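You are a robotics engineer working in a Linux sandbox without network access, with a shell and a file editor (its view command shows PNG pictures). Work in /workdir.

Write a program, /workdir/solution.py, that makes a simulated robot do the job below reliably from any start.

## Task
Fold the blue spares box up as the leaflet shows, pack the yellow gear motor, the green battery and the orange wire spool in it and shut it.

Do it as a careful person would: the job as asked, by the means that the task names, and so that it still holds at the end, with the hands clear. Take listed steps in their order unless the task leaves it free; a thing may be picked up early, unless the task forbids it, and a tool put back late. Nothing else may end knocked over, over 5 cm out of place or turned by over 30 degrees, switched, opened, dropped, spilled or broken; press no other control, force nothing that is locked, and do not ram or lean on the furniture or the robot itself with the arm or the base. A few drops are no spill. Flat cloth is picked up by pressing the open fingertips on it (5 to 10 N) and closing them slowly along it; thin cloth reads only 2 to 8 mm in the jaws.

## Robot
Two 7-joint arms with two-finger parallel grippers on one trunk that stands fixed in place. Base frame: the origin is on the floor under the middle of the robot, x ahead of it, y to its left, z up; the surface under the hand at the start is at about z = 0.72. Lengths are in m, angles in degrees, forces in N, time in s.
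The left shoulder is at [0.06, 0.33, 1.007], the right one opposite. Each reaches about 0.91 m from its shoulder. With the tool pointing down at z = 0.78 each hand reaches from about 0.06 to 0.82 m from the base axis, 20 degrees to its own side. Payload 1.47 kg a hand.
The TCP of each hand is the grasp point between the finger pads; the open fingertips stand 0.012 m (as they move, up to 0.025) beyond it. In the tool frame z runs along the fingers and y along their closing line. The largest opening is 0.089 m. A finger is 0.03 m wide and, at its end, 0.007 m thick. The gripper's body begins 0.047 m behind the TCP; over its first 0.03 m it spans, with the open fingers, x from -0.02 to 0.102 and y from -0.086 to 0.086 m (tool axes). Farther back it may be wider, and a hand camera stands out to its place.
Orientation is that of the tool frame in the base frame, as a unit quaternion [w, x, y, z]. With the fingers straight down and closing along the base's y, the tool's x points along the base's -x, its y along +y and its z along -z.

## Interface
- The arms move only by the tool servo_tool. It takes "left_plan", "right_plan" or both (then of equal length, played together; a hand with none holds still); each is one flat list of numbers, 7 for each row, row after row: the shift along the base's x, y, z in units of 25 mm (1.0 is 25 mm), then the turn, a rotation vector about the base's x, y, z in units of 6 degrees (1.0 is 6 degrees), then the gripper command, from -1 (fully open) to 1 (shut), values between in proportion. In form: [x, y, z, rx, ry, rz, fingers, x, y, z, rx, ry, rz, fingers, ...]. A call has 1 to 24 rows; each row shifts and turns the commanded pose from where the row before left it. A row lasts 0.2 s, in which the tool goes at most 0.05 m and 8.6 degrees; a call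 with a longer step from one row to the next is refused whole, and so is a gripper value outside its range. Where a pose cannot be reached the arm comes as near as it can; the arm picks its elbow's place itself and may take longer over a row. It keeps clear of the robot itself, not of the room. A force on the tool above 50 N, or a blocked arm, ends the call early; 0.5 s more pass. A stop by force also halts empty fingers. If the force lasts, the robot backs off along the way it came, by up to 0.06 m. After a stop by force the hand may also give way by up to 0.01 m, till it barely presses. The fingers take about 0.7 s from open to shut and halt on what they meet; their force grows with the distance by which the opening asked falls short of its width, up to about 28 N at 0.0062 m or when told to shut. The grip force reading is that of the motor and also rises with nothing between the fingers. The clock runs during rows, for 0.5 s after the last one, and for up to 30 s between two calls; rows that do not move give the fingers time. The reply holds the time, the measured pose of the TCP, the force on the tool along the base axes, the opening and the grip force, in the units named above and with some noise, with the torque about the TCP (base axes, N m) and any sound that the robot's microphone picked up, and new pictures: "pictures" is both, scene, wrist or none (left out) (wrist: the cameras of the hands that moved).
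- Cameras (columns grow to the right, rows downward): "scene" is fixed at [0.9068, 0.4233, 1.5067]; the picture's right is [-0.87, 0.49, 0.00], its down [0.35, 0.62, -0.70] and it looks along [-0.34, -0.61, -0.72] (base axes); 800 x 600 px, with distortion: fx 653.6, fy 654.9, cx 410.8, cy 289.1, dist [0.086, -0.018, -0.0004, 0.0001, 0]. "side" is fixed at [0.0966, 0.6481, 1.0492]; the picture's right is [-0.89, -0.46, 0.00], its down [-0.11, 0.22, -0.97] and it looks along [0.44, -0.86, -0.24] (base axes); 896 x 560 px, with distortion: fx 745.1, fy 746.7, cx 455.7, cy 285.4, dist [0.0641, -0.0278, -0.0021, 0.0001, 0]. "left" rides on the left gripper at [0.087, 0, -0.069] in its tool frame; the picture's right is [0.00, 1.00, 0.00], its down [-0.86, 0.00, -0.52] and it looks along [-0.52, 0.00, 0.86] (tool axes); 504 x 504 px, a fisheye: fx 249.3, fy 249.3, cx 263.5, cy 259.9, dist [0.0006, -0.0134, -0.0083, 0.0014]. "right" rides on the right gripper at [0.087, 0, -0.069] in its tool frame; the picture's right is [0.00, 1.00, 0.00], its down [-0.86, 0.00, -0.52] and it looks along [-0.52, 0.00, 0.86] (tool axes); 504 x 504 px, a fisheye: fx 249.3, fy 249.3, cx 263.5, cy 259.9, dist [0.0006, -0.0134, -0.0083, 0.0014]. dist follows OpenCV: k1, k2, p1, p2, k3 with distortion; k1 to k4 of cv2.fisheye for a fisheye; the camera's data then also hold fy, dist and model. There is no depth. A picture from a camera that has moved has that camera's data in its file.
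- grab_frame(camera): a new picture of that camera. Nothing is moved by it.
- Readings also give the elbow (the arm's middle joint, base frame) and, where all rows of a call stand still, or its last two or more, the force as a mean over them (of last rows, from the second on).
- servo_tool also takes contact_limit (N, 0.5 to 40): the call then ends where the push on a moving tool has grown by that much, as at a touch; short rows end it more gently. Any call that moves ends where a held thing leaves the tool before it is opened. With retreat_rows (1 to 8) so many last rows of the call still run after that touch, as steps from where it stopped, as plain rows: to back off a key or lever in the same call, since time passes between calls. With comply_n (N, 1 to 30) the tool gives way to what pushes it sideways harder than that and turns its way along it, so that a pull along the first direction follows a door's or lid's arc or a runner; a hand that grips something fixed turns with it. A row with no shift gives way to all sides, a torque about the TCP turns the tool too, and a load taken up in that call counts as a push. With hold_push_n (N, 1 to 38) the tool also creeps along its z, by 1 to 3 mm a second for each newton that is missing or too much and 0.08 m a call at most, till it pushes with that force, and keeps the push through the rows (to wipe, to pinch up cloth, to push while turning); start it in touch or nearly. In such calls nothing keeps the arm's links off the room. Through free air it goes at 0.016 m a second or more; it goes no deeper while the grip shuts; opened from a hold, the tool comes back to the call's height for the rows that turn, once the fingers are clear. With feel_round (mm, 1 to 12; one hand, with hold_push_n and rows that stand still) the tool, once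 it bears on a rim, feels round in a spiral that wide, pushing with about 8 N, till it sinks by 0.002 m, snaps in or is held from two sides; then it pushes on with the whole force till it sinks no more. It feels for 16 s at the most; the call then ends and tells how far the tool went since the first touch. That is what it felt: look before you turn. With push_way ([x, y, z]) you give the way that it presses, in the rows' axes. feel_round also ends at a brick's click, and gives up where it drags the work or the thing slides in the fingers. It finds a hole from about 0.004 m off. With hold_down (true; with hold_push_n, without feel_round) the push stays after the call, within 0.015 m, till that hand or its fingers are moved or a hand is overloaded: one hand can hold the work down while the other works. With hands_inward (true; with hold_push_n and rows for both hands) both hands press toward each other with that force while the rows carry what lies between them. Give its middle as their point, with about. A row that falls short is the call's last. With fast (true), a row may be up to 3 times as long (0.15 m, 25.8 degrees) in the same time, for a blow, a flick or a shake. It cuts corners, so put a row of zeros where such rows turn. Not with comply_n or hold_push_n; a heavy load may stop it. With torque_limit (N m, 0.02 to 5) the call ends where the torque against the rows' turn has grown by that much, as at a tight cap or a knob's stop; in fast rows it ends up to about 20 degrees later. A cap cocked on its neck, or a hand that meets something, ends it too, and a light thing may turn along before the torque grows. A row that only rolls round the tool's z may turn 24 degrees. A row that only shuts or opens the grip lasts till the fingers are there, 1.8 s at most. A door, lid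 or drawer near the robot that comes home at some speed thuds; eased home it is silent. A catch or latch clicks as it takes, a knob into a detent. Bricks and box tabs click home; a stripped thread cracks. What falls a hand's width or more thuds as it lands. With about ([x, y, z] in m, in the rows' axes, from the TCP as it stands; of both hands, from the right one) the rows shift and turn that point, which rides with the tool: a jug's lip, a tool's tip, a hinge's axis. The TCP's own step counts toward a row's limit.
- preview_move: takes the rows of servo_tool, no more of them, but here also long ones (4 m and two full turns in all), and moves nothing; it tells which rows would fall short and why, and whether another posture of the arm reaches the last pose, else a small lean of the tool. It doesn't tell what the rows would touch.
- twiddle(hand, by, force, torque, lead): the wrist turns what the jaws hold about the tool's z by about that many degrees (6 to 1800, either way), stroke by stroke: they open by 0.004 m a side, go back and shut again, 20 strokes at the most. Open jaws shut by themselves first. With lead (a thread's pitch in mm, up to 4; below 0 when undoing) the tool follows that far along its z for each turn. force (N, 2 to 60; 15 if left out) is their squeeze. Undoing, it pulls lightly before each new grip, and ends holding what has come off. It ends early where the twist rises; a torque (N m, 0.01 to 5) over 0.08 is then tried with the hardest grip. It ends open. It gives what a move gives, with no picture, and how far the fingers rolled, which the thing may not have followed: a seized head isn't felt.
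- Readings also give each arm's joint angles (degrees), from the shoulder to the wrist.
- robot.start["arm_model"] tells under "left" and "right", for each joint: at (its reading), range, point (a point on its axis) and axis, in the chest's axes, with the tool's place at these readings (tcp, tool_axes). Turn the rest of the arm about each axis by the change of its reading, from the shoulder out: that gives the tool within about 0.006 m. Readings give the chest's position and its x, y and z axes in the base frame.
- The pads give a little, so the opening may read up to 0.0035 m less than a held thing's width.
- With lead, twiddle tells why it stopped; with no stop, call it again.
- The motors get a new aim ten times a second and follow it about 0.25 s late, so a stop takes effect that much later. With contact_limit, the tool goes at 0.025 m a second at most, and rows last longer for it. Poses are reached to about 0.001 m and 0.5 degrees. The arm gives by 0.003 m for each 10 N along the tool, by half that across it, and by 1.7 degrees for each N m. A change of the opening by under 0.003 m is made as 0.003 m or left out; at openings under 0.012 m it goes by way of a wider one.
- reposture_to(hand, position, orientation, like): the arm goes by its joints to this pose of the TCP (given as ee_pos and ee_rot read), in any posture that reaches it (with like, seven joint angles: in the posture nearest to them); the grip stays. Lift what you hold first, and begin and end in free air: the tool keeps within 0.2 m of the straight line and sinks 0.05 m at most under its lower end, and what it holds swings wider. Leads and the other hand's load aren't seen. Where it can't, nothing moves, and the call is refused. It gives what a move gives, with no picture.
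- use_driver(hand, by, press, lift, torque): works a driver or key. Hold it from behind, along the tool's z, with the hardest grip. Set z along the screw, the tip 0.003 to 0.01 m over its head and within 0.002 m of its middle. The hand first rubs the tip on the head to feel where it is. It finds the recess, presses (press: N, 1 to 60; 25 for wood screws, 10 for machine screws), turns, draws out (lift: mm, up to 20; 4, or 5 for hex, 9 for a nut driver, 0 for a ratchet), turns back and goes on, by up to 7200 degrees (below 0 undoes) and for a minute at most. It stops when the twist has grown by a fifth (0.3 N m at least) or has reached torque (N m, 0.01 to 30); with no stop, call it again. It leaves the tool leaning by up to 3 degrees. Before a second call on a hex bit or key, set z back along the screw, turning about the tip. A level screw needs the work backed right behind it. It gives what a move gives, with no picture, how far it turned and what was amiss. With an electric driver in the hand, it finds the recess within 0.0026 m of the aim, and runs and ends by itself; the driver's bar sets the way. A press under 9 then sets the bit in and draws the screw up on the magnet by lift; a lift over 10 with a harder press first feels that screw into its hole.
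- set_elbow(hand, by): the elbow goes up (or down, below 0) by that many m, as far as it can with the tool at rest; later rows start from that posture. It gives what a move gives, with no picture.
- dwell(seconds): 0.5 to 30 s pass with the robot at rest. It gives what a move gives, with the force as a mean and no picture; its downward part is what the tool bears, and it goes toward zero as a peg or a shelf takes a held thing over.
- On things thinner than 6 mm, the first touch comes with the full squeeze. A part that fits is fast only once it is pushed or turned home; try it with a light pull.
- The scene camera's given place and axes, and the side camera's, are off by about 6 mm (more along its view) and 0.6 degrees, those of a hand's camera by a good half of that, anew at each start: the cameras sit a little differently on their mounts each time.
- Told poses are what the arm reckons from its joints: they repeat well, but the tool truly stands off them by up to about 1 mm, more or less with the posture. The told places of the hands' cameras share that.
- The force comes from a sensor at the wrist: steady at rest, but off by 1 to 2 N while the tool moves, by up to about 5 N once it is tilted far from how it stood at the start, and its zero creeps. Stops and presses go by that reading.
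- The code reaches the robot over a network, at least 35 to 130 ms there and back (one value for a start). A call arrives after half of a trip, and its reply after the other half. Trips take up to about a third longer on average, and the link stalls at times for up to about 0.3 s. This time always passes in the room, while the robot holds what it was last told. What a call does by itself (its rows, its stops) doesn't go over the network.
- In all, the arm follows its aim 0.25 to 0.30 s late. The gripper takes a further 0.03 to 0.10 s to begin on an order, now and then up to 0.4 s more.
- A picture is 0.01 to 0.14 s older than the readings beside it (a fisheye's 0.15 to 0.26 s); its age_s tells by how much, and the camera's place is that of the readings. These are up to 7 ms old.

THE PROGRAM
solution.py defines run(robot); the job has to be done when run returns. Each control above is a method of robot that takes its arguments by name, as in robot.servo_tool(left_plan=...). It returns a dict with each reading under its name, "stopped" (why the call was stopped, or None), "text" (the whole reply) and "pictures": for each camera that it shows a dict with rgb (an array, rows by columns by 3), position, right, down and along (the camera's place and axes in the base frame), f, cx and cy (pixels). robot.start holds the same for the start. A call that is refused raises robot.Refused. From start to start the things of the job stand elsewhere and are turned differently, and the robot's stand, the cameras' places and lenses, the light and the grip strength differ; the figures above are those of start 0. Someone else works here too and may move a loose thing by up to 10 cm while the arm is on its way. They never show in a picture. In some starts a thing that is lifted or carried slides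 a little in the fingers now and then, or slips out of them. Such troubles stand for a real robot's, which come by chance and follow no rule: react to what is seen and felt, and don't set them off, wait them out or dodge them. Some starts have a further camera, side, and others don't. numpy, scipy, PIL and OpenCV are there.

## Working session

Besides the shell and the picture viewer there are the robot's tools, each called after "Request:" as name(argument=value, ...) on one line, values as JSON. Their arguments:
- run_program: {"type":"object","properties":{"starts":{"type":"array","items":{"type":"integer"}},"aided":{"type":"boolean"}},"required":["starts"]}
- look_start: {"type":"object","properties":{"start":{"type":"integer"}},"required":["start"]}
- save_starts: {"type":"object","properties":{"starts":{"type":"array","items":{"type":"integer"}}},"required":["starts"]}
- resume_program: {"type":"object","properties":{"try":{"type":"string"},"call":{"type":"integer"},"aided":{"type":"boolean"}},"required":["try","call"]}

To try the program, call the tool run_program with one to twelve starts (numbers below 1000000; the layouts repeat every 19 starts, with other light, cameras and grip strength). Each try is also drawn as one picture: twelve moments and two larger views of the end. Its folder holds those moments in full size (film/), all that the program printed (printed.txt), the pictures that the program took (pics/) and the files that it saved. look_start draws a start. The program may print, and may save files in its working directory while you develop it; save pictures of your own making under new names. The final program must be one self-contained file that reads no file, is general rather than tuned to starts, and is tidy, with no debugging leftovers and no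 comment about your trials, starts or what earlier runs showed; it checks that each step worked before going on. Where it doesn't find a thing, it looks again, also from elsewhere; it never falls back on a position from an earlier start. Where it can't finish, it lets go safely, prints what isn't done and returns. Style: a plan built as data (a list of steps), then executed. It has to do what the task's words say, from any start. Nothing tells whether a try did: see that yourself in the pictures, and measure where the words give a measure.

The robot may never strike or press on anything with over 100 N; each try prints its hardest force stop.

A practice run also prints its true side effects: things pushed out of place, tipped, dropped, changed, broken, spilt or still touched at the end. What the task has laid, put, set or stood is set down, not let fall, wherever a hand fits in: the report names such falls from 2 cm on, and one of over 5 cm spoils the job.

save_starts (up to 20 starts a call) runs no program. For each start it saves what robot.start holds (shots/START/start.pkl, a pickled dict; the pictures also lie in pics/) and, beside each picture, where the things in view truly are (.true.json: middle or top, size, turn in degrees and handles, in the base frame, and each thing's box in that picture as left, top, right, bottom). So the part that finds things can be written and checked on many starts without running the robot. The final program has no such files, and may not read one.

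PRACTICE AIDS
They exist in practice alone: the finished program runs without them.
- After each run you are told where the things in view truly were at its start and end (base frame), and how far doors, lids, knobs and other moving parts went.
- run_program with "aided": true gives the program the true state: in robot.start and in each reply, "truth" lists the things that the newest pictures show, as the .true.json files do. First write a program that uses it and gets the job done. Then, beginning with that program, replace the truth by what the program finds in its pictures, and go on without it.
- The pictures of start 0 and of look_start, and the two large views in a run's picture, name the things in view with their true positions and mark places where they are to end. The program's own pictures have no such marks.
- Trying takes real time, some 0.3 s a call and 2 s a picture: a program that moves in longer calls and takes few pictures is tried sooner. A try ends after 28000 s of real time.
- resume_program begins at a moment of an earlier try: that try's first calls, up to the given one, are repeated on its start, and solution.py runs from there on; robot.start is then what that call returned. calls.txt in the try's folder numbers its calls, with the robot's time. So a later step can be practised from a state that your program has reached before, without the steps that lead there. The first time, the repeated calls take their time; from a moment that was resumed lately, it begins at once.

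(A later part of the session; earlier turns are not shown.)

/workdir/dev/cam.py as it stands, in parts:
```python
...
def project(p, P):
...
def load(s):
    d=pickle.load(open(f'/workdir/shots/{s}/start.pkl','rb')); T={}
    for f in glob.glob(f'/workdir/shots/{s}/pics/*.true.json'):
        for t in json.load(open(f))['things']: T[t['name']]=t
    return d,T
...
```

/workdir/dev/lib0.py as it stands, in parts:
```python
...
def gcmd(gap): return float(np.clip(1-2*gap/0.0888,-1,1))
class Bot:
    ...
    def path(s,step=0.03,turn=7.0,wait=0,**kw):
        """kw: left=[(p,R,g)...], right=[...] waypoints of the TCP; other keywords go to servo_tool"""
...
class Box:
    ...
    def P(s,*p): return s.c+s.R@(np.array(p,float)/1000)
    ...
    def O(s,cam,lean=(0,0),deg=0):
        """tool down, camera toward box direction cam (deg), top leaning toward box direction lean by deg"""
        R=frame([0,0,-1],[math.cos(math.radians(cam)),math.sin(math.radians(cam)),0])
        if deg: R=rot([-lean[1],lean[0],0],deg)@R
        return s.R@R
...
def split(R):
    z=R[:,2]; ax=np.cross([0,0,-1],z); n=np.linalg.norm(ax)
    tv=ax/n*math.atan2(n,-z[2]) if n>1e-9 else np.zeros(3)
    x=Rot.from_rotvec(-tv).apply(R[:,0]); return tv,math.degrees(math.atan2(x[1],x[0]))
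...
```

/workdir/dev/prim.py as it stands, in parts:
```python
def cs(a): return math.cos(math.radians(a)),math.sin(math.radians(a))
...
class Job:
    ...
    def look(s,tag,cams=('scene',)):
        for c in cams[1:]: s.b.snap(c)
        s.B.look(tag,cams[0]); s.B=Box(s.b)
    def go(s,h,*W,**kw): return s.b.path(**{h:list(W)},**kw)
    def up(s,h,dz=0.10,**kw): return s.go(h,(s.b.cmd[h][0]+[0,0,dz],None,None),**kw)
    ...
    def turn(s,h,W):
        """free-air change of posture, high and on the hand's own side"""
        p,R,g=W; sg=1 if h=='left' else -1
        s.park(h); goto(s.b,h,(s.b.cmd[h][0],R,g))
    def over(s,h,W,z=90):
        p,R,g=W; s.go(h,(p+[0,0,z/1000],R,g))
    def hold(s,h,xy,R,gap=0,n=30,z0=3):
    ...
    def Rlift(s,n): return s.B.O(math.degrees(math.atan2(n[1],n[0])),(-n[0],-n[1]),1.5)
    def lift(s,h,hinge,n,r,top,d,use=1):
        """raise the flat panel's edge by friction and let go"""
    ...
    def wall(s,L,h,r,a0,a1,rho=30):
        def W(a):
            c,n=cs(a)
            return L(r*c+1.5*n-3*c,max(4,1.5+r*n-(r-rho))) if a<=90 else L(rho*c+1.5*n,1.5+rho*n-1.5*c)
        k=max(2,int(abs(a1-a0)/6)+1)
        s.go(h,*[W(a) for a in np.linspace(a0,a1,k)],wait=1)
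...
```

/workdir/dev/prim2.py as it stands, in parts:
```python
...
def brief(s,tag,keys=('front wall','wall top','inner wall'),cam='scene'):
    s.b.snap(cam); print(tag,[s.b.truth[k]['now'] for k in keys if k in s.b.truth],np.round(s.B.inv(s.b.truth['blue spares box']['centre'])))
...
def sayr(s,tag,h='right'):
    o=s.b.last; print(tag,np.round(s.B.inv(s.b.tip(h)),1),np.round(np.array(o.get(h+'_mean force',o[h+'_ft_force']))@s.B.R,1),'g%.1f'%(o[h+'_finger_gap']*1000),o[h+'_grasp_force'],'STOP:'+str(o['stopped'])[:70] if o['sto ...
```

Request:
resume_program(try="runs/015_start11", call=180, aided=true)

```text
start 11: the program ran to its end; ended at 386 s after 36 calls; force stops 0; side effects: spares inner is still touched; picture: runs/017_start11/film.png
truly, at the start (base frame, m): blue spares box middle [0.48, -0.029, 0.721], turned -16.0 degrees; yellow gear motor middle [0.617, -0.308, 0.735], turned 180.0 degrees; blue spares box inside top [0.481, -0.027, 0.723], turned -16.0 degrees; green battery middle [0.531, -0.306, 0.733], turned 90.0 degrees; orange wire spool middle [0.444, -0.305, 0.738], turned 90.0 degrees; blue spares box back wall middle [0.503, 0.051, 0.721], turned to -0.0 degrees (shut 90.0, open 0.0); blue spares box left back ear middle [0.404, 0.077, 0.721], turned to 0.0 degrees (shut 90.0, open 0.0); blue spares box left side middle [0.382, -0.001, 0.721], turned to 0.0 degrees (shut 90.0, open 0.0); blue spares box lid middle [0.523, 0.125, 0.721], turned to -0.0 degrees (shut 90.0, open 0.0); blue spares box front wall middle [0.458, -0.108, 0.721], turned to -0.0 degrees (shut 90.0, open 0.0); blue spares box left lid wing middle [0.435, 0.152, 0.721], turned to 0.0 degrees (shut 90.0, open 0.0); blue spares box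 right back ear middle [0.6, 0.022, 0.721], turned to 0.0 degrees (shut 90.0, open 0.0); blue spares box right side middle [0.579, -0.056, 0.721], turned to 0.0 degrees (shut 90.0, open 0.0); blue spares box left front ear middle [0.359, -0.082, 0.721], turned to -0.0 degrees (shut 90.0, open 0.0); blue spares box wall top middle [0.452, -0.131, 0.721], turned to -0.0 degrees (shut 90.0, open 0.0); blue spares box right lid wing middle [0.613, 0.102, 0.721], turned to 0.0 degrees (shut 90.0, open 0.0)
truly, at the end (base frame, m): blue spares box middle [0.48, -0.013, 0.721], turned -16.0 degrees; yellow gear motor middle [0.617, -0.308, 0.735], turned 180.0 degrees; blue spares box inside top [0.481, -0.011, 0.723], turned -16.0 degrees; green battery middle [0.531, -0.306, 0.733], turned 90.0 degrees; orange wire spool middle [0.444, -0.305, 0.738], turned 90.0 degrees; blue spares box inner wall middle [0.458, -0.09, 0.784], turned to 5.7 degrees (shut 90.0, open 0.0); blue spares box wall top middle [0.457, -0.092, 0.76], turned to 32.0 degrees (shut 90.0, open 0.0); blue spares box front wall middle [0.46, -0.082, 0.739], turned to 58.9 degrees (shut 90.0, open 0.0); blue spares box right front ear middle [0.521, -0.089, 0.746], turned to 81.5 degrees (shut 90.0, open 0.0); blue spares box left front ear middle [0.405, -0.056, 0.746], turned to 81.7 degrees (shut 90.0, open 0.0); blue spares box left back ear middle [0.437, 0.064, 0.746], turned to 80.8 degrees (shut 90.0, open 0.0); blue spares box right back ear middle [0.558, 0.03, 0.746], turned to 79.4 degrees (shut 90.0, open 0.0); blue spares box back wall middle [0.503, 0.066, 0.722], turned to 0.1 degrees (shut 90.0, open 0.0); blue spares box left side middle [0.398, 0.011, 0.742], turned to 80.1 degrees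 (shut 90.0, open 0.0); blue spares box right side middle [0.562, -0.036, 0.742], turned to 79.7 degrees (shut 90.0, open 0.0); blue spares box lid middle [0.524, 0.14, 0.722], turned to -0.1 degrees (shut 90.0, open 0.0)
truly, parts that move: blue spares box back wall turns from 90 (shut) to 0 (open) degrees: -0 at the start, -0 to 0.4 on the way, 0.1 at the end; blue spares box left back ear turns from 90 (shut) to 0 (open) degrees: 0 at the start, 0 to 80.9 on the way, 80.8 at the end; blue spares box left side turns from 90 (shut) to 0 (open) degrees: 0 at the start, 0 to 80.2 on the way, 80.1 at the end; blue spares box lid turns from 90 (shut) to 0 (open) degrees: -0 at the start, -0.3 to -0 on the way, -0.1 at the end; blue spares box front wall turns from 90 (shut) to 0 (open) degrees: -0 at the start, -0 to 94 on the way, 58.9 at the end; blue spares box left lid wing turns from 90 (shut) to 0 (open) degrees: 0 at the start, 0 to 0 on the way, 0 at the end; blue spares box right back ear turns from 90 (shut) to 0 (open) degrees: 0 at the start, 0 to 79.5 on the way, 79.4 at the end; blue spares box right side turns from 90 (shut) to 0 (open) degrees: 0 at the start, 0 to 80.2 on the way, 79.7 at the end
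r20 [  0.7 -76.7  68.1] [ 0.3 -1.6 -0.1] g27.5 0.1 
r40 [  0.8 -68.6  64.8] [ 0.8 -1.5  2.1] g27.5 0.1 
 [92.2, 26.9, 7.2, 76.2, 74.4, 97.9, 97.6] [0. 0. 1.]
r60 [  0.7 -61.2  59.9] [-0.4 -2.1  5. ] g27.9 0.0 
r75 [  1.1 -56.2  55. ] [-0.3 -0.9  5.9] g28.4 0.2 
r90 [  1.4 -52.6  50.4] [0.1 0.2 7.4] g29.3 0.6 
 [94.0, 45.0, 13.2, 76.2, 76.0, 106.7, 106.9] [0. 0. 1.]
z40 [  1.4 -52.   45.7] [0.1 1.1 8.3] g29.7 1.3 
z35 [  1.4 -51.2  40.4] [0.2 1.6 8.3] g29.9 1.8 
 [93.4, 54.5, 13.1, 78.3, 78.3, 109.4, 109.5] [0. 0. 1.]
z30 [  1.  -54.2  32.8] [ 0.2 -0.1  5.4] g30.8 0.2 
z24 [  0.9 -53.3  27.7] [0.2 0.1 5.7] g31.7 0.9 
 [91.4, 48.4, 7.6, 78.5, 78.5, 99.9, 99.9] [0. 0. 1.]
z18 [  1.3 -52.9  25.8] [-1.5 -1.9 12.7] g32.3 6.6 
z12 [  1.4 -52.4  21.6] [-2.8 -3.2 16.5] g34.8 9.4 
 [90.8, 49.8, 15.4, 79.0, 79.0, 99.3, 99.3] [0. 0. 1.]
g24 [  1.4 -53.1  21.2] [-2.4 -6.3 16.3] g34.1 15.3 
g20 [  1.3 -53.6  21. ] [-2.7 -3.7 15.7] g33.2 13.6 
g16 [  1.3 -53.9  21. ] [-1.9 -1.7 14.3] g33.2 13.0 
 [88.5, 53.2, 16.2, 79.4, 79.4, 96.6, 96.7] [0. 0. 1.]
g12 [  1.4 -54.9  21. ] [-2.4  0.3 13.4] g33.2 12.8 
g9 [  1.4 -55.7  20.7] [-1.9  0.8 13. ] g33.2 12.5 
g6 [  1.4 -56.9  20.6] [-1.9  0.6 13.1] g33.2 12.5 
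 [84.4, 57.6, 16.2, 79.9, 79.9, 91.5, 91.5] [0. 0. 1.]
done [58.9, 32.0, 5.7, 80.1, 79.7, 81.7, 81.5] [-1. 13.  1.]
done [58.9, 32.0, 5.7, 80.1, 79.7, 81.7, 81.5] [-1. 13.  1.]
done [58.9, 32.0, 5.7, 80.1, 79.7, 81.7, 81.5] [-1. 13.  1.]
```

```bash
cd /workdir && ls runs/017_start11/pics | tail -30; ls runs/017_start11/film; python3 -c "
import json;d=json.load(open('shots/11/pics/000_side.json'));print(d)" 2>/dev/null | cut -c1-400
```

```text
221_scene.json
221_scene.png
230_scene.json
230_scene.png
234_scene.json
234_scene.png
237_scene.json
237_scene.png
240_scene.json
240_scene.png
243_scene.json
243_scene.png
247_scene.json
247_scene.png
251_scene.json
251_scene.png
255_scene.json
255_scene.png
256_side.json
256_side.png
257_right.json
257_right.png
00_344s.png
01_344s.png
02_358s.png
03_363s.png
04_366s.png
05_369s.png
06_369s.png
07_372s.png
08_377s.png
09_381s.png
10_386s.png
11_386s.png
{'position': [0.1126, 0.6073, 1.0888], 'right': [-0.8859, -0.4639, 0.0], 'down': [-0.1544, 0.2948, -0.943], 'along': [0.4374, -0.8354, -0.3328], 'f': 711.1, 'cx': 455.7, 'cy': 285.4, 'fy': 712.7, 'dist': [0.0641, -0.0278, -0.0021, 0.0001, 0], 'model': 'radial', 'age_s': 0.115}
```

```bash
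cd /workdir && cat > dev/crop.py <<'E'
import sys,json,numpy as np,cv2
sys.path.insert(0,'/workdir/dev')
from cam import *
# usage: crop.py out x,y,z half_m files...
out=sys.argv[1]; P=np.array([float(v) for v in sys.argv[2].split(',')]); hm=float(sys.argv[3]); T=[]
for f in sys.argv[4:]:
    im=cv2.imread(f); c=json.load(open(f[:-4]+'.json'))
    u=project(c,P[None])[0]; d=np.linalg.norm(P-np.array(c['position'])); r=max(10,c['f']*hm/d); S=420
    k=S/(2*r); M=np.array([[k,0,S/2-k*u[0]],[0,k,S/2-k*u[1]]])
    t=cv2.warpAffine(im,M,(S,S),flags=cv2.INTER_CUBIC); t=np.clip(255*(t/255.)**0.7,0,255).astype(np.uint8)
    cv2.putText(t,f.split('/')[-1],(5,15),0,0.5,(0,255,255),1); T.append(t)
while len(T)%3: T.append(np.zeros_like(T[0]))
cv2.imwrite(out,np.vstack([np.hstack(T[i:i+3]) for i in range(0,len(T),3)]))
E
cat dev/cam.py; python3 dev/crop.py pics/c.png .46,-.085,.76 .12 runs/017_start11/pics/{234,237,240,243,247,251}_scene.png
```

```text
import numpy as np, cv2, pickle, json, glob
def project(p, P):
    P=np.asarray(P,float); d=P-np.asarray(p['position'])
    x=d@np.asarray(p['right']); y=d@np.asarray(p['down']); z=d@np.asarray(p['along'])
    k=p['dist']
    if p['model']=='fisheye':
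        r=np.hypot(x,y)+1e-12; t=np.arctan2(r,z); t2=t*t
        s=t*(1+t2*(k[0]+t2*(k[1]+t2*(k[2]+t2*k[3]))))/r
        u,v=x*s,y*s
    else:
        x=x/z;y=y/z;r2=x*x+y*y; s=1+r2*(k[0]+r2*(k[1]+r2*k[4]))
        u=x*s+2*k[2]*x*y+k[3]*(r2+2*x*x); v=y*s+k[2]*(r2+2*y*y)+2*k[3]*x*y
    return np.stack([p['f']*u+p['cx'],p['fy']*v+p['cy']],-1)
def ortho(p,c,yaw,xr,yr,res,z):
    xs=np.arange(xr[0],xr[1],res); ys=np.arange(yr[1],yr[0],-res)
    X,Y=np.meshgrid(xs,ys); a=np.radians(yaw)
    P=np.stack([c[0]+X*np.cos(a)-Y*np.sin(a),c[1]+X*np.sin(a)+Y*np.cos(a),np.full_like(X,z)],-1)
    uv=project(p,P).astype(np.float32)
    return cv2.remap(p['rgb'],uv[...,0],uv[...,1],cv2.INTER_CUBIC)
def load(s):
    d=pickle.load(open(f'/workdir/shots/{s}/start.pkl','rb')); T={}
    for f in glob.glob(f'/workdir/shots/{s}/pics/*.true.json'):
        for t in json.load(open(f))['things']: T[t['name']]=t
    return d,T
def loadpic(path):
    from PIL import Image
    p=json.load(open(path.replace('.png','.json'))); p['rgb']=np.array(Image.open(path).convert('RGB')); return p
```

View /workdir/pics/c.png

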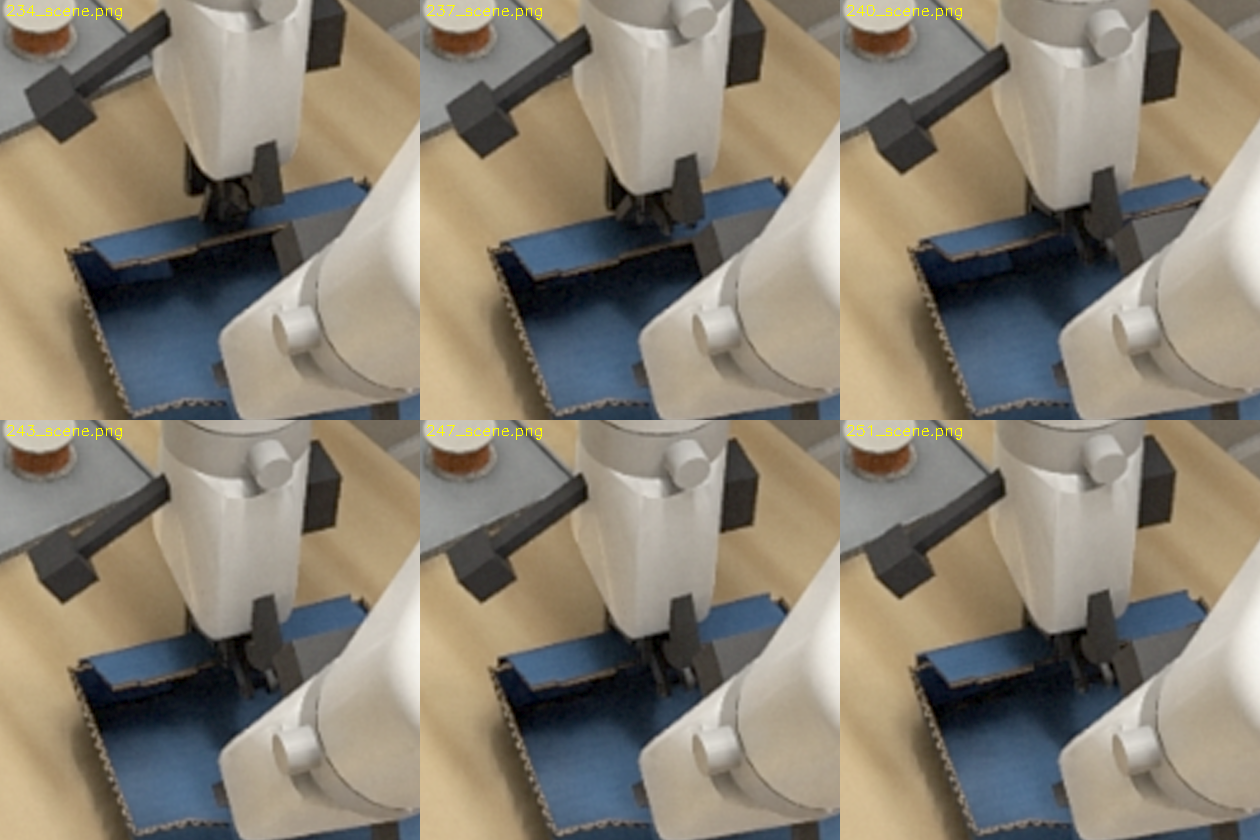

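```bash
cd /workdir && cat > dev/e7.py <<'E'
def run(robot):
    s=Job(robot); B=s.B; R=B.O(0); G=28; h='right'
    W=lambda u,z,g=G:B.W((0,-61.5-u-g/2,z),R,g)
    s.turn(h,(None,R,gcmd(G/1000)))
    s.over(h,W(70,62),50); s.go(h,W(70,62)); s.go(h,W(40,64),W(8.5,69),step=0.008)
    for a in (20,40,60,75,90):
        c,n=cs(a); s.go(h,W(8.5*c-21*n,45+24*c),step=0.004,wait=2); sayr(s,f'r{a}')
        if a in(20,60,90): s.look('',('right',))
    for z in (40,35,30,24):
        s.go(h,W(-21,z),step=0.003,wait=2); sayr(s,f'z{z}')
        if z in (35,30,24): s.look('',('right',))
E
cat dev/lib0.py dev/prim.py dev/prim2.py dev/e7.py > solution.py
```

```text
(no output)
```

Request:
resume_program(try="runs/015_start11", call=180, aided=true)

```text
start 11: the program ran to its end; ended at 370 s after 21 calls; force stops 0; side effects: spares is still touched; spares inner is still touched; picture: runs/018_start11/film.png
truly, at the start (base frame, m): blue spares box middle [0.48, -0.029, 0.721], turned -16.0 degrees; yellow gear motor middle [0.617, -0.308, 0.735], turned 180.0 degrees; blue spares box inside top [0.481, -0.027, 0.723], turned -16.0 degrees; green battery middle [0.531, -0.306, 0.733], turned 90.0 degrees; orange wire spool middle [0.444, -0.305, 0.738], turned 90.0 degrees; blue spares box back wall middle [0.503, 0.051, 0.721], turned to -0.0 degrees (shut 90.0, open 0.0); blue spares box left back ear middle [0.404, 0.077, 0.721], turned to 0.0 degrees (shut 90.0, open 0.0); blue spares box left side middle [0.382, -0.001, 0.721], turned to 0.0 degrees (shut 90.0, open 0.0); blue spares box lid middle [0.523, 0.125, 0.721], turned to -0.0 degrees (shut 90.0, open 0.0); blue spares box front wall middle [0.458, -0.108, 0.721], turned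 to -0.0 degrees (shut 90.0, open 0.0); blue spares box left lid wing middle [0.435, 0.152, 0.721], turned to 0.0 degrees (shut 90.0, open 0.0); blue spares box right back ear middle [0.6, 0.022, 0.721], turned to 0.0 degrees (shut 90.0, open 0.0); blue spares box right side middle [0.579, -0.056, 0.721], turned to 0.0 degrees (shut 90.0, open 0.0); blue spares box left front ear middle [0.359, -0.082, 0.721], turned to -0.0 degrees (shut 90.0, open 0.0); blue spares box wall top middle [0.452, -0.131, 0.721], turned to -0.0 degrees (shut 90.0, open 0.0); blue spares box right lid wing middle [0.613, 0.102, 0.721], turned to 0.0 degrees (shut 90.0, open 0.0)
truly, at the end (base frame, m): blue spares box middle [0.477, -0.026, 0.721], turned -16.0 degrees; yellow gear motor middle [0.617, -0.308, 0.735], turned 180.0 degrees; blue spares box inside top [0.478, -0.025, 0.723], turned -16.0 degrees; green battery middle [0.531, -0.306, 0.733], turned 90.0 degrees; orange wire spool middle [0.444, -0.305, 0.738], turned 90.0 degrees; blue spares box wall top middle [0.461, -0.081, 0.765], turned to 46.7 degrees (shut 90.0, open 0.0); blue spares box inner wall middle [0.467, -0.063, 0.778], turned to 7.8 degrees (shut 90.0, open 0.0); blue spares box front wall middle [0.46, -0.085, 0.742], turned to 92.2 degrees (shut 90.0, open 0.0); blue spares box back wall middle [0.5, 0.053, 0.721], turned to 0.3 degrees (shut 90.0, open 0.0); blue spares box left back ear middle [0.434, 0.051, 0.746], turned to 80.9 degrees (shut 90.0, open 0.0); blue spares box right front ear middle [0.521, -0.095, 0.747], turned to 100.6 degrees (shut 90.0, open 0.0); blue spares box right back ear middle [0.555, 0.016, 0.746], turned to 79.4 degrees (shut 90.0, open 0.0); blue spares box left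 front ear middle [0.404, -0.061, 0.747], turned to 100.5 degrees (shut 90.0, open 0.0); blue spares box left side middle [0.395, -0.003, 0.742], turned to 78.6 degrees (shut 90.0, open 0.0); blue spares box right side middle [0.559, -0.05, 0.742], turned to 78.6 degrees (shut 90.0, open 0.0); blue spares box lid middle [0.522, 0.127, 0.722], turned to -0.2 degrees (shut 90.0, open 0.0)
truly, parts that move: blue spares box back wall turns from 90 (shut) to 0 (open) degrees: -0 at the start, -0 to 0.3 on the way, 0.3 at the end; blue spares box left back ear turns from 90 (shut) to 0 (open) degrees: 0 at the start, 0 to 80.9 on the way, 80.9 at the end; blue spares box left side turns from 90 (shut) to 0 (open) degrees: 0 at the start, 0 to 78.6 on the way, 78.6 at the end; blue spares box lid turns from 90 (shut) to 0 (open) degrees: -0 at the start, -0.2 to -0 on the way, -0.2 at the end; blue spares box front wall turns from 90 (shut) to 0 (open) degrees: -0 at the start, -0 to 93.9 on the way, 92.2 at the end; blue spares box left lid wing turns from 90 (shut) to 0 (open) degrees: 0 at the start, 0 to 0 on the way, 0 at the end; blue spares box right back ear turns from 90 (shut) to 0 (open) degrees: 0 at the start, 0 to 79.5 on the way, 79.4 at the end; blue spares box right side turns from 90 (shut) to 0 (open) degrees: 0 at the start, 0 to 78.6 on the way, 78.6 at the end
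r20 [  0.9 -76.1  68.4] [ 0.4 -1.6 -0.2] g27.5 0.1 
 [90.5, 19.8, 4.0, 76.2, 74.4, 93.1, 93.6] [0. 0. 1.]
r40 [  0.7 -68.5  64.6] [ 0.6 -1.8  1.6] g27.5 0.0 
r60 [  0.8 -61.3  60.2] [-0.3 -2.   4.7] g27.9 0.1 
 [93.1, 33.2, 12.4, 76.2, 74.7, 102.2, 100.9] [0. 0. 1.]
r75 [  1.1 -56.3  55.2] [-0.5 -0.7  5.9] g28.4 0.0 
r90 [  1.9 -52.3  50.8] [0.2 0.2 7.3] g29.3 0.7 
 [93.9, 44.5, 13.6, 76.2, 76.0, 106.4, 106.6] [0. 0. 1.]
z40 [  2.  -51.5  46.4] [-0.2  0.9  8.1] g29.7 1.0 
z35 [  2.  -51.2  41.4] [0.2 1.6 8.2] g29.9 1.9 
 [93.6, 53.5, 13.6, 78.1, 78.0, 109.4, 109.5] [0. 0. 1.]
z30 [  1.4 -53.8  33.4] [ 0.7 -0.1  5.6] g30.8 0.3 
 [90.6, 45.0, 7.2, 78.5, 78.4, 97.7, 97.8] [0. 0. 1.]
z24 [  1.5 -53.   28.3] [-0.1 -0.1  5.5] g31.2 0.7 
 [92.2, 46.7, 7.8, 78.6, 78.6, 100.5, 100.6] [0. 0. 1.]
```

```bash
cd /workdir && python3 dev/crop.py pics/c.png .46,-.085,.775 .07 $(ls runs/018_start11/pics/*_right.png | tail -6)
```

```text
(no output)
```

View /workdir/pics/c.png

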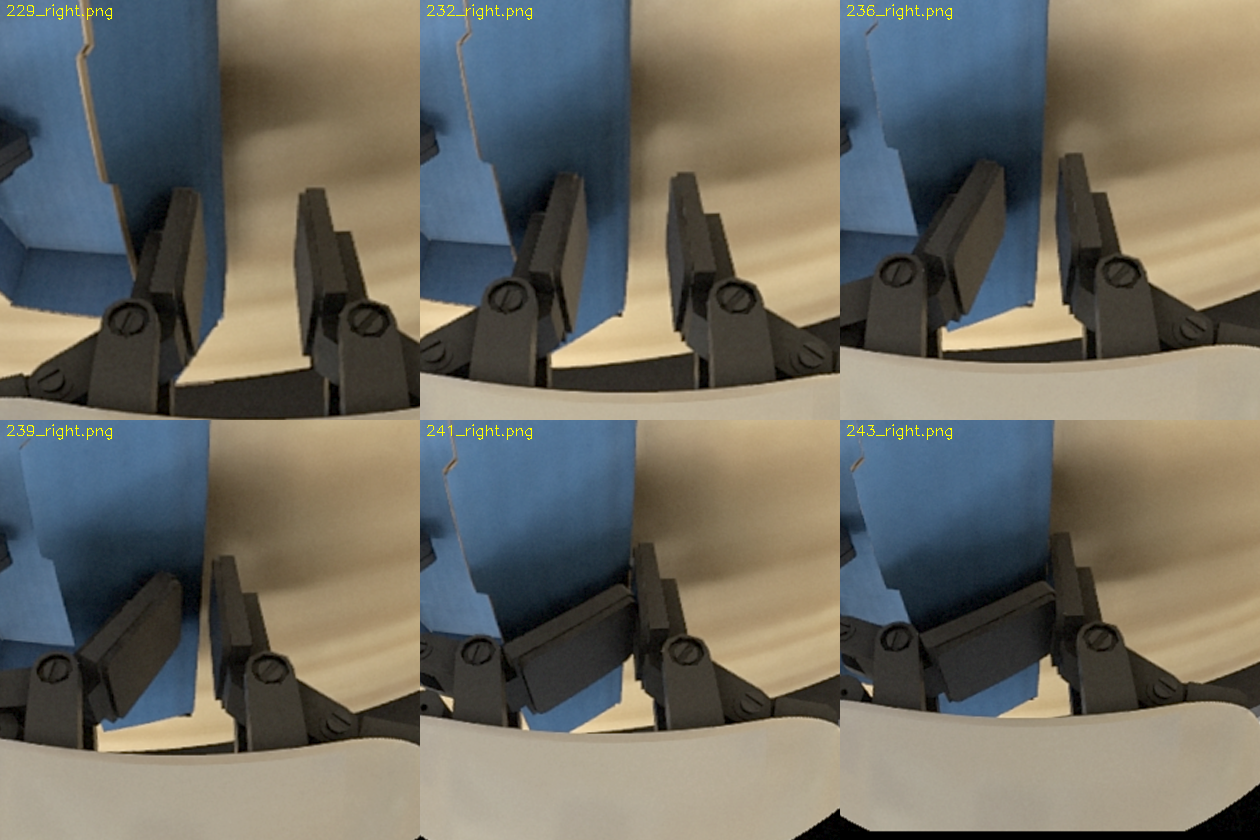

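```bash
cd /workdir
cat > dev/e7.py <<'E'
def run(robot):
    s=Job(robot); B=s.B; R=B.O(0); h='right'
    W=lambda u,z:B.W((0,-61.5-u,z),R,0)
    s.turn(h,(None,R,1.0))
    s.over(h,W(70,62),50); s.go(h,W(70,62)); s.go(h,W(40,64),W(10,70),step=0.008)
    for u,z in ((-3,69),(-12,64),(-20,56),(-25,46),(-28,36),(-28,28),(-26,20),(-22,14),(-18,12),(-14,12)):
        s.go(h,W(u,z),step=0.004,wait=2); sayr(s,f'{u},{z}')
        if z<50: s.look('',('right',))
    s.r.dwell(seconds=5)
    s.go(h,W(-30,20),W(-30,90),step=0.01); s.look('rel',('right','scene'))
E
cat dev/lib0.py dev/prim.py dev/prim2.py dev/e7.py > solution.py
```

```text
(no output)
```

Request:
resume_program(try="runs/015_start11", call=180, aided=true)

```text
start 11: the program ran to its end; ended at 384 s after 27 calls; force stops 4, the hardest at 59 N; side effects: spares is still touched; picture: runs/019_start11/film.png
truly, at the start (base frame, m): blue spares box middle [0.48, -0.029, 0.721], turned -16.0 degrees; yellow gear motor middle [0.617, -0.308, 0.735], turned 180.0 degrees; blue spares box inside top [0.481, -0.027, 0.723], turned -16.0 degrees; green battery middle [0.531, -0.306, 0.733], turned 90.0 degrees; orange wire spool middle [0.444, -0.305, 0.738], turned 90.0 degrees; blue spares box back wall middle [0.503, 0.051, 0.721], turned to -0.0 degrees (shut 90.0, open 0.0); blue spares box left back ear middle [0.404, 0.077, 0.721], turned to 0.0 degrees (shut 90.0, open 0.0); blue spares box left side middle [0.382, -0.001, 0.721], turned to 0.0 degrees (shut 90.0, open 0.0); blue spares box lid middle [0.523, 0.125, 0.721], turned to -0.0 degrees (shut 90.0, open 0.0); blue spares box front wall middle [0.458, -0.108, 0.721], turned to -0.0 degrees (shut 90.0, open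 0.0); blue spares box left lid wing middle [0.435, 0.152, 0.721], turned to 0.0 degrees (shut 90.0, open 0.0); blue spares box right back ear middle [0.6, 0.022, 0.721], turned to 0.0 degrees (shut 90.0, open 0.0); blue spares box right side middle [0.579, -0.056, 0.721], turned to 0.0 degrees (shut 90.0, open 0.0); blue spares box left front ear middle [0.359, -0.082, 0.721], turned to -0.0 degrees (shut 90.0, open 0.0); blue spares box wall top middle [0.452, -0.131, 0.721], turned to -0.0 degrees (shut 90.0, open 0.0); blue spares box right lid wing middle [0.613, 0.102, 0.721], turned to 0.0 degrees (shut 90.0, open 0.0)
truly, at the end (base frame, m): blue spares box middle [0.476, -0.034, 0.721], turned -17.0 degrees; yellow gear motor middle [0.617, -0.308, 0.735], turned 180.0 degrees; blue spares box inside top [0.477, -0.032, 0.723], turned -17.0 degrees; green battery middle [0.531, -0.306, 0.733], turned 90.0 degrees; orange wire spool middle [0.444, -0.305, 0.738], turned 90.0 degrees; blue spares box back wall middle [0.5, 0.045, 0.722], turned to 0.1 degrees (shut 90.0, open 0.0); blue spares box left back ear middle [0.435, 0.043, 0.745], turned to 80.7 degrees (shut 90.0, open 0.0); blue spares box right back ear middle [0.554, 0.008, 0.746], turned to 79.3 degrees (shut 90.0, open 0.0); blue spares box inner wall middle [0.458, -0.097, 0.772], turned to 47.8 degrees (shut 90.0, open 0.0); blue spares box wall top middle [0.452, -0.114, 0.759], turned to 46.5 degrees (shut 90.0, open 0.0); blue spares box left side middle [0.395, -0.01, 0.742], turned to 80.9 degrees (shut 90.0, open 0.0); blue spares box right side middle [0.558, -0.058, 0.742], turned to 79.8 degrees (shut 90.0, open 0.0); blue spares box front wall middle [0.455, -0.104, 0.739], turned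 to 55.5 degrees (shut 90.0, open 0.0); blue spares box lid middle [0.522, 0.119, 0.722], turned to -0.1 degrees (shut 90.0, open 0.0); blue spares box left front ear middle [0.401, -0.076, 0.746], turned to 81.1 degrees (shut 90.0, open 0.0); blue spares box right front ear middle [0.516, -0.111, 0.746], turned to 80.4 degrees (shut 90.0, open 0.0)
truly, parts that move: blue spares box back wall turns from 90 (shut) to 0 (open) degrees: -0 at the start, -0 to 0.3 on the way, 0.1 at the end; blue spares box left back ear turns from 90 (shut) to 0 (open) degrees: 0 at the start, 0 to 80.9 on the way, 80.7 at the end; blue spares box left side turns from 90 (shut) to 0 (open) degrees: 0 at the start, 0 to 88.2 on the way, 80.9 at the end; blue spares box lid turns from 90 (shut) to 0 (open) degrees: -0 at the start, -0.2 to -0 on the way, -0.1 at the end; blue spares box front wall turns from 90 (shut) to 0 (open) degrees: -0 at the start, -0 to 96.9 on the way, 55.5 at the end; blue spares box left lid wing turns from 90 (shut) to 0 (open) degrees: 0 at the start, 0 to 0 on the way, 0 at the end; blue spares box right back ear turns from 90 (shut) to 0 (open) degrees: 0 at the start, 0 to 79.5 on the way, 79.3 at the end; blue spares box right side turns from 90 (shut) to 0 (open) degrees: 0 at the start, 0 to 88.2 on the way, 79.8 at the end
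-3,69 [  0.9 -59.5  69.2] [ 0.8 -1.7 -0.1] g0.0 23.0 
-12,64 [  0.9 -49.9  64.6] [ 0.1 -1.9  1.4] g0.0 23.2 
-20,56 [  0.9 -42.2  58.5] [-0.7 -3.7  5.1] g0.0 22.8 
-25,46 [  0.9 -36.9  51.2] [-3.5 -6.4 12.5] g0.0 21.9 
 [96.7, 51.0, 16.8, 75.3, 75.6, 120.2, 124.9] [0. 0. 1.]
-28,36 [  0.8 -36.1  49.3] [ -7.6 -14.6  28.3] g0.0 22.0 
 [96.9, 53.8, 17.9, 76.5, 75.4, 123.2, 125.8] [0. 0. 1.]
-28,28 [  2.  -34.2  51.1] [-14.  -20.6  43.6] g0.0 22.7 STOP:stopped in row 4 (right hand): the force on the tool passed its limit 
 [95.8, 55.6, 14.1, 76.4, 76.4, 120.2, 120.3] [1. 2. 1.]
-26,20 [  2.7 -32.9  50.8] [ 0.1 -2.2  4.4] g0.0 22.7 STOP:stopped in row 8 (right hand): the force on the tool passed its limit 
 [95.2, 56.5, 15.5, 77.5, 77.6, 119.2, 119.9] [1. 2. 1.]
-22,14 [  3.4 -32.   51.2] [-0.5 -3.3  6. ] g0.0 22.6 STOP:stopped in row 9 (right hand): the force on the tool passed its limit 
 [94.1, 55.4, 18.1, 79.0, 79.2, 113.0, 112.5] [2. 4. 1.]
-18,12 [  3.9 -31.5  47.9] [-0.5 -2.6  4.9] g0.0 23.0 STOP:stopped in row 10 (right hand): the force on the tool passed its limit
 [92.1, 53.0, 33.4, 81.4, 81.3, 102.6, 102.6] [2. 4. 1.]
-14,12 [  0.5 -42.7  13.3] [0.5 4.6 4.5] g0.0 22.8 
 [88.3, 81.5, 83.8, 88.2, 88.2, 89.4, 89.4] [ 1. -8.  1.]
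rel [55.5, 46.5, 47.8, 80.9, 79.8, 81.1, 80.4] [ 1. -8.  1.]
rel [55.5, 46.5, 47.8, 80.9, 79.8, 81.1, 80.4] [ 1. -8.  1.]
```

```bash
cd /workdir && python3 dev/crop.py pics/c.png .46,-.085,.755 .07 $(ls runs/019_start11/pics/*_right.png | tail -7| head -6)
```

```text
(no output)
```

View /workdir/pics/c.png

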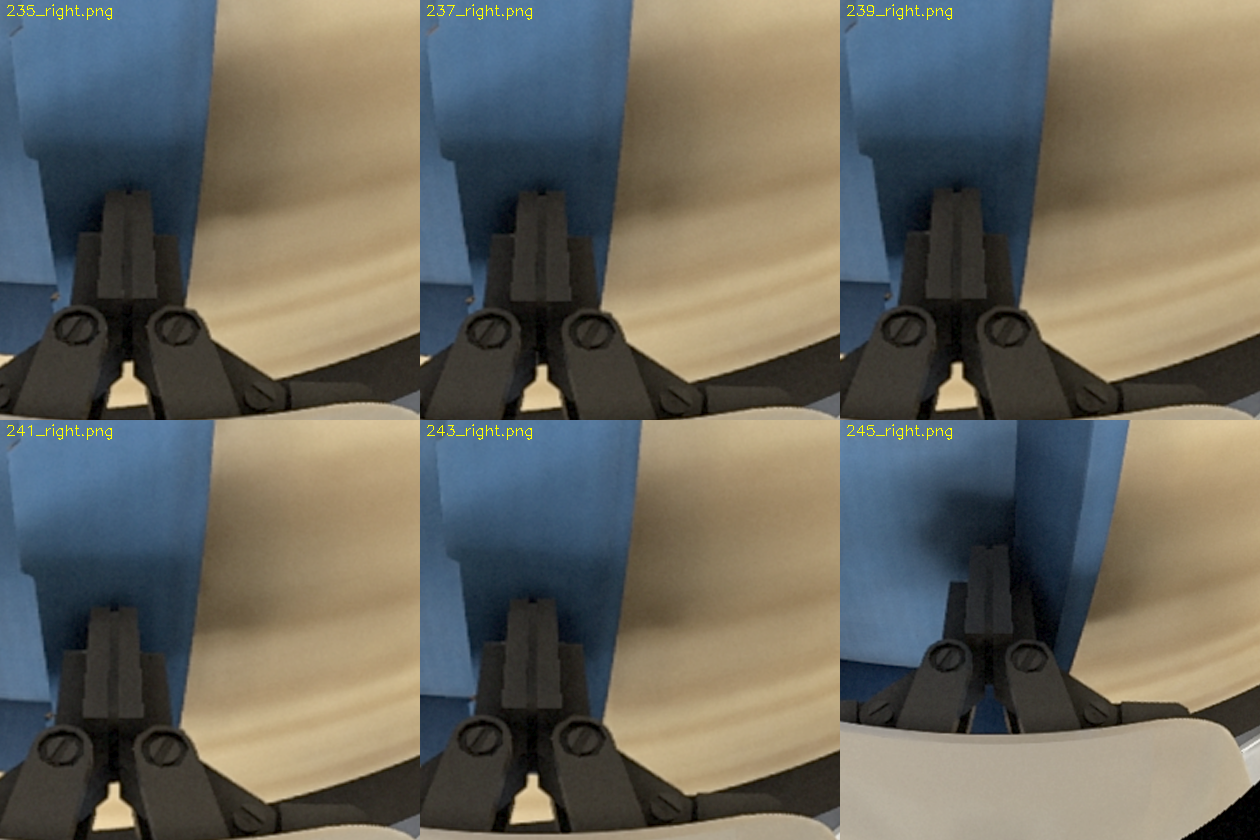

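```bash
cd /workdir
cat > dev/e8.py <<'E'
K=('left side','right side','left front ear','right front ear','left back ear','right back ear')
Job.look=lambda s,tag,cams=('scene',):[brief(s,tag,K,cam=c) for c in cams]
def side(s,sx,tops):
    B=s.B
    RH=B.O(90-sx*-45,(-sx,1),30)
    s.turn('left',(None,RH,1.0)); s.turn('right',(None,s.Rlift((sx,0)),1.0))
    s.hold('left',(-sx*28,12),RH)
    L=s.lift('right',(sx*81.5,0),(sx,0),39.7,36,13); a=12
    for top,dw in tops:
        s.wall(L,'right',39.7,a,top); s.r.dwell(seconds=dw); sayr(s,'over'); s.look('over %d %d'%(top,dw))
        s.wall(L,'right',39.7,top,65); a=65; s.look('   set')
    s.up('right',0.08); s.up('left',0.08)
def run(robot):
    J=Job(robot)
    side(J,1,((143,2),(143,6),(143,30),(150,2),(150,10)))
    side(J,-1,((155,6),(162,6),(170,6)))
E
cat dev/lib0.py dev/prim.py dev/prim2.py dev/e8.py > solution.py
```

```text
(no output)
```

Request:
run_program(starts=[11], aided=true)

```text
start 11: the program ran to its end; ended at 260 s after 108 calls; force stops 0; side effects: none; picture: runs/020_start11/film.png
truly, at the start (base frame, m): blue spares box middle [0.48, -0.029, 0.721], turned -16.0 degrees; yellow gear motor middle [0.617, -0.308, 0.735], turned 180.0 degrees; blue spares box inside top [0.481, -0.027, 0.723], turned -16.0 degrees; green battery middle [0.531, -0.306, 0.733], turned 90.0 degrees; orange wire spool middle [0.444, -0.305, 0.738], turned 90.0 degrees; blue spares box back wall middle [0.503, 0.051, 0.721], turned to -0.0 degrees (shut 90.0, open 0.0); blue spares box left back ear middle [0.404, 0.077, 0.721], turned to 0.0 degrees (shut 90.0, open 0.0); blue spares box left side middle [0.382, -0.001, 0.721], turned to 0.0 degrees (shut 90.0, open 0.0); blue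 spares box lid middle [0.523, 0.125, 0.721], turned to -0.0 degrees (shut 90.0, open 0.0); blue spares box front wall middle [0.458, -0.108, 0.721], turned to -0.0 degrees (shut 90.0, open 0.0); blue spares box left lid wing middle [0.435, 0.152, 0.721], turned to 0.0 degrees (shut 90.0, open 0.0); blue spares box right back ear middle [0.6, 0.022, 0.721], turned to 0.0 degrees (shut 90.0, open 0.0); blue spares box right side middle [0.579, -0.056, 0.721], turned to 0.0 degrees (shut 90.0, open 0.0); blue spares box left front ear middle [0.359, -0.082, 0.721], turned to -0.0 degrees (shut 90.0, open 0.0); blue spares box wall top middle [0.452, -0.131, 0.721], turned to -0.0 degrees (shut 90.0, open 0.0); blue spares box right lid wing middle [0.613, 0.102, 0.721], turned to 0.0 degrees (shut 90.0, open 0.0)
truly, at the end (base frame, m): blue spares box middle [0.475, -0.024, 0.721], turned -16.0 degrees; yellow gear motor middle [0.617, -0.308, 0.735], turned 180.0 degrees; blue spares box inside top [0.476, -0.023, 0.723], turned -16.0 degrees; green battery middle [0.531, -0.306, 0.733], turned 90.0 degrees; orange wire spool middle [0.444, -0.305, 0.738], turned 90.0 degrees; blue spares box right side middle [0.556, -0.048, 0.742], turned to 82.5 degrees (shut 90.0, open 0.0); blue spares box right back ear middle [0.579, 0.03, 0.742], turned to -1.2 degrees (shut 90.0, open 0.0); blue spares box back wall middle [0.498, 0.055, 0.722], turned to 0.1 degrees (shut 90.0, open 0.0); blue spares box left side middle [0.399, -0.002, 0.742], turned to 94.8 degrees (shut 90.0, open 0.0); blue spares box left front ear middle [0.361, -0.071, 0.743], turned to -41.2 degrees (shut 90.0, open 0.0); blue spares box right front ear middle [0.533, -0.129, 0.742], turned to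 -1.2 degrees (shut 90.0, open 0.0); blue spares box left back ear middle [0.405, 0.075, 0.743], turned to -41.2 degrees (shut 90.0, open 0.0); blue spares box front wall middle [0.452, -0.103, 0.722], turned to 0.0 degrees (shut 90.0, open 0.0); blue spares box wall top middle [0.445, -0.126, 0.722], turned to -0.0 degrees (shut 90.0, open 0.0); blue spares box lid middle [0.52, 0.129, 0.722], turned to -0.1 degrees (shut 90.0, open 0.0); blue spares box right lid wing middle [0.609, 0.105, 0.722], turned to -0.0 degrees (shut 90.0, open 0.0)
truly, parts that move: blue spares box back wall turns from 90 (shut) to 0 (open) degrees: -0 at the start, -0 to 0.3 on the way, 0.1 at the end; blue spares box left back ear turns from 90 (shut) to 0 (open) degrees: 0 at the start, -73.8 to 0.2 on the way, -41.2 at the end; blue spares box left side turns from 90 (shut) to 0 (open) degrees: 0 at the start, 0 to 159.1 on the way, 94.8 at the end; blue spares box lid turns from 90 (shut) to 0 (open) degrees: -0 at the start, -0.1 to -0 on the way, -0.1 at the end; blue spares box front wall turns from 90 (shut) to 0 (open) degrees: -0 at the start, -0 to -0 on the way, 0 at the end; blue spares box left lid wing turns from 90 (shut) to 0 (open) degrees: 0 at the start, 0 to 0 on the way, 0 at the end; blue spares box right back ear turns from 90 (shut) to 0 (open) degrees: 0 at the start, -9.1 to 0.1 on the way, -1.2 at the end; blue spares box right side turns from 90 (shut) to 0 (open) degrees: 0 at the start, 0 to 138.7 on the way, 82.5 at the end
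z-0.3 42.4,-0.3:-0.0,0.0 41.3,1.0:2.9,-0.2 41.3,2.1:7.1,-0.2 40.4,2.5:10.6,-0.6 40.0,2.7:11.5,-0.4 | 39.6,4.6:12.3,-0.6 38.7,7.3:12.3,-0.9 37.7,11.0:12.0,-1.3 36.7,13.8:11.6,-0.8 35.4,16.9:12.4,0.8 33.6,20.6:11.5,1.9 31.7,23.4:11.9,2.9 29.6,26.2:11.4,3.9
regrip -1.2
over [74.2 -0.  23.7] [ 2.1 -1.1  4.7] g0.0 22.5 
over 143 2 [0.2, 135.3, 0.0, -2.0, 0.2, -2.0] [-2. -1.  1.]
   set [0.2, 76.4, 0.0, -1.3, 0.2, -1.3] [-2. -1.  1.]
over [74.  -0.3 23.5] [ 3.4 -2.1  3.7] g0.0 22.4 
over 143 6 [0.2, 135.8, -0.0, -3.0, 0.2, -2.9] [-2. -1.  1.]
   set [0.2, 80.5, -0.0, -1.3, 0.2, -1.3] [-2. -1.  1.]
over [73.9 -0.3 23.5] [ 2.9 -2.2  3.8] g0.0 22.0 
over 143 30 [0.2, 135.8, -0.0, -2.9, 0.2, -2.9] [-2. -1.  1.]
   set [0.2, 80.8, -0.0, -1.3, 0.2, -1.2] [-2. -1.  1.]
over [73.1  0.1 22.7] [ 3.9 -2.6  6.7] g0.0 21.7 
over 150 2 [0.2, 138.6, -0.0, -9.0, 0.2, -9.0] [-2. -1.  1.]
   set [0.2, 82.1, -0.0, -1.2, 0.2, -1.2] [-2. -1.  1.]
over [73.3  0.1 22.6] [ 3.5 -2.4  6.5] g0.0 22.0 
over 150 10 [0.2, 138.7, -0.0, -9.1, 0.2, -9.1] [-2. -1.  1.]
   set [0.2, 82.6, -0.0, -1.3, 0.2, -1.3] [-2. -1.  1.]
z-0.2 43.6,-0.2:3.4,0.5 43.7,-0.3:8.7,4.5 43.5,-0.2:11.8,2.7 | 43.2,1.2:11.2,-0.6 42.8,3.8:12.2,-0.8 41.8,6.6:11.9,-1.3 41.1,8.4:12.6,-1.5 39.9,11.9:12.6,-0.9 38.7,14.6:14.1,0.4 36.9,18.3:13.8,1.6 35.1,22.0:12.7,2.5 32.7,25.3:13.3,4.6
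regrip 1.3
over [-73.5   0.4  19.8] [-7.5 -3.7 10.9] g0.0 21.5 
over 155 6 [145.6, 82.6, -27.0, -1.2, -27.0, -1.2] [-0.  1.  1.]
   set [85.7, 82.6, -12.0, -1.2, -12.0, -1.2] [-0.  1.  1.]
over [-72.1   0.1  18. ] [-8.5 -5.2 14.2] g0.0 22.4 
over 162 6 [154.9, 82.5, -60.1, -1.2, -60.1, -1.2] [-0.  1.  1.]
   set [91.8, 82.5, -31.0, -1.2, -31.1, -1.2] [-0.  1.  1.]
over [-69.5  -0.1  13.2] [-5.7 -4.5 11.3] g0.0 21.9 
over 170 6 [159.1, 82.5, -73.8, -1.2, -73.8, -1.2] [-0.  1.  1.]
   set [95.0, 82.5, -41.2, -1.2, -41.2, -1.2] [-0.  1.  1.]
```

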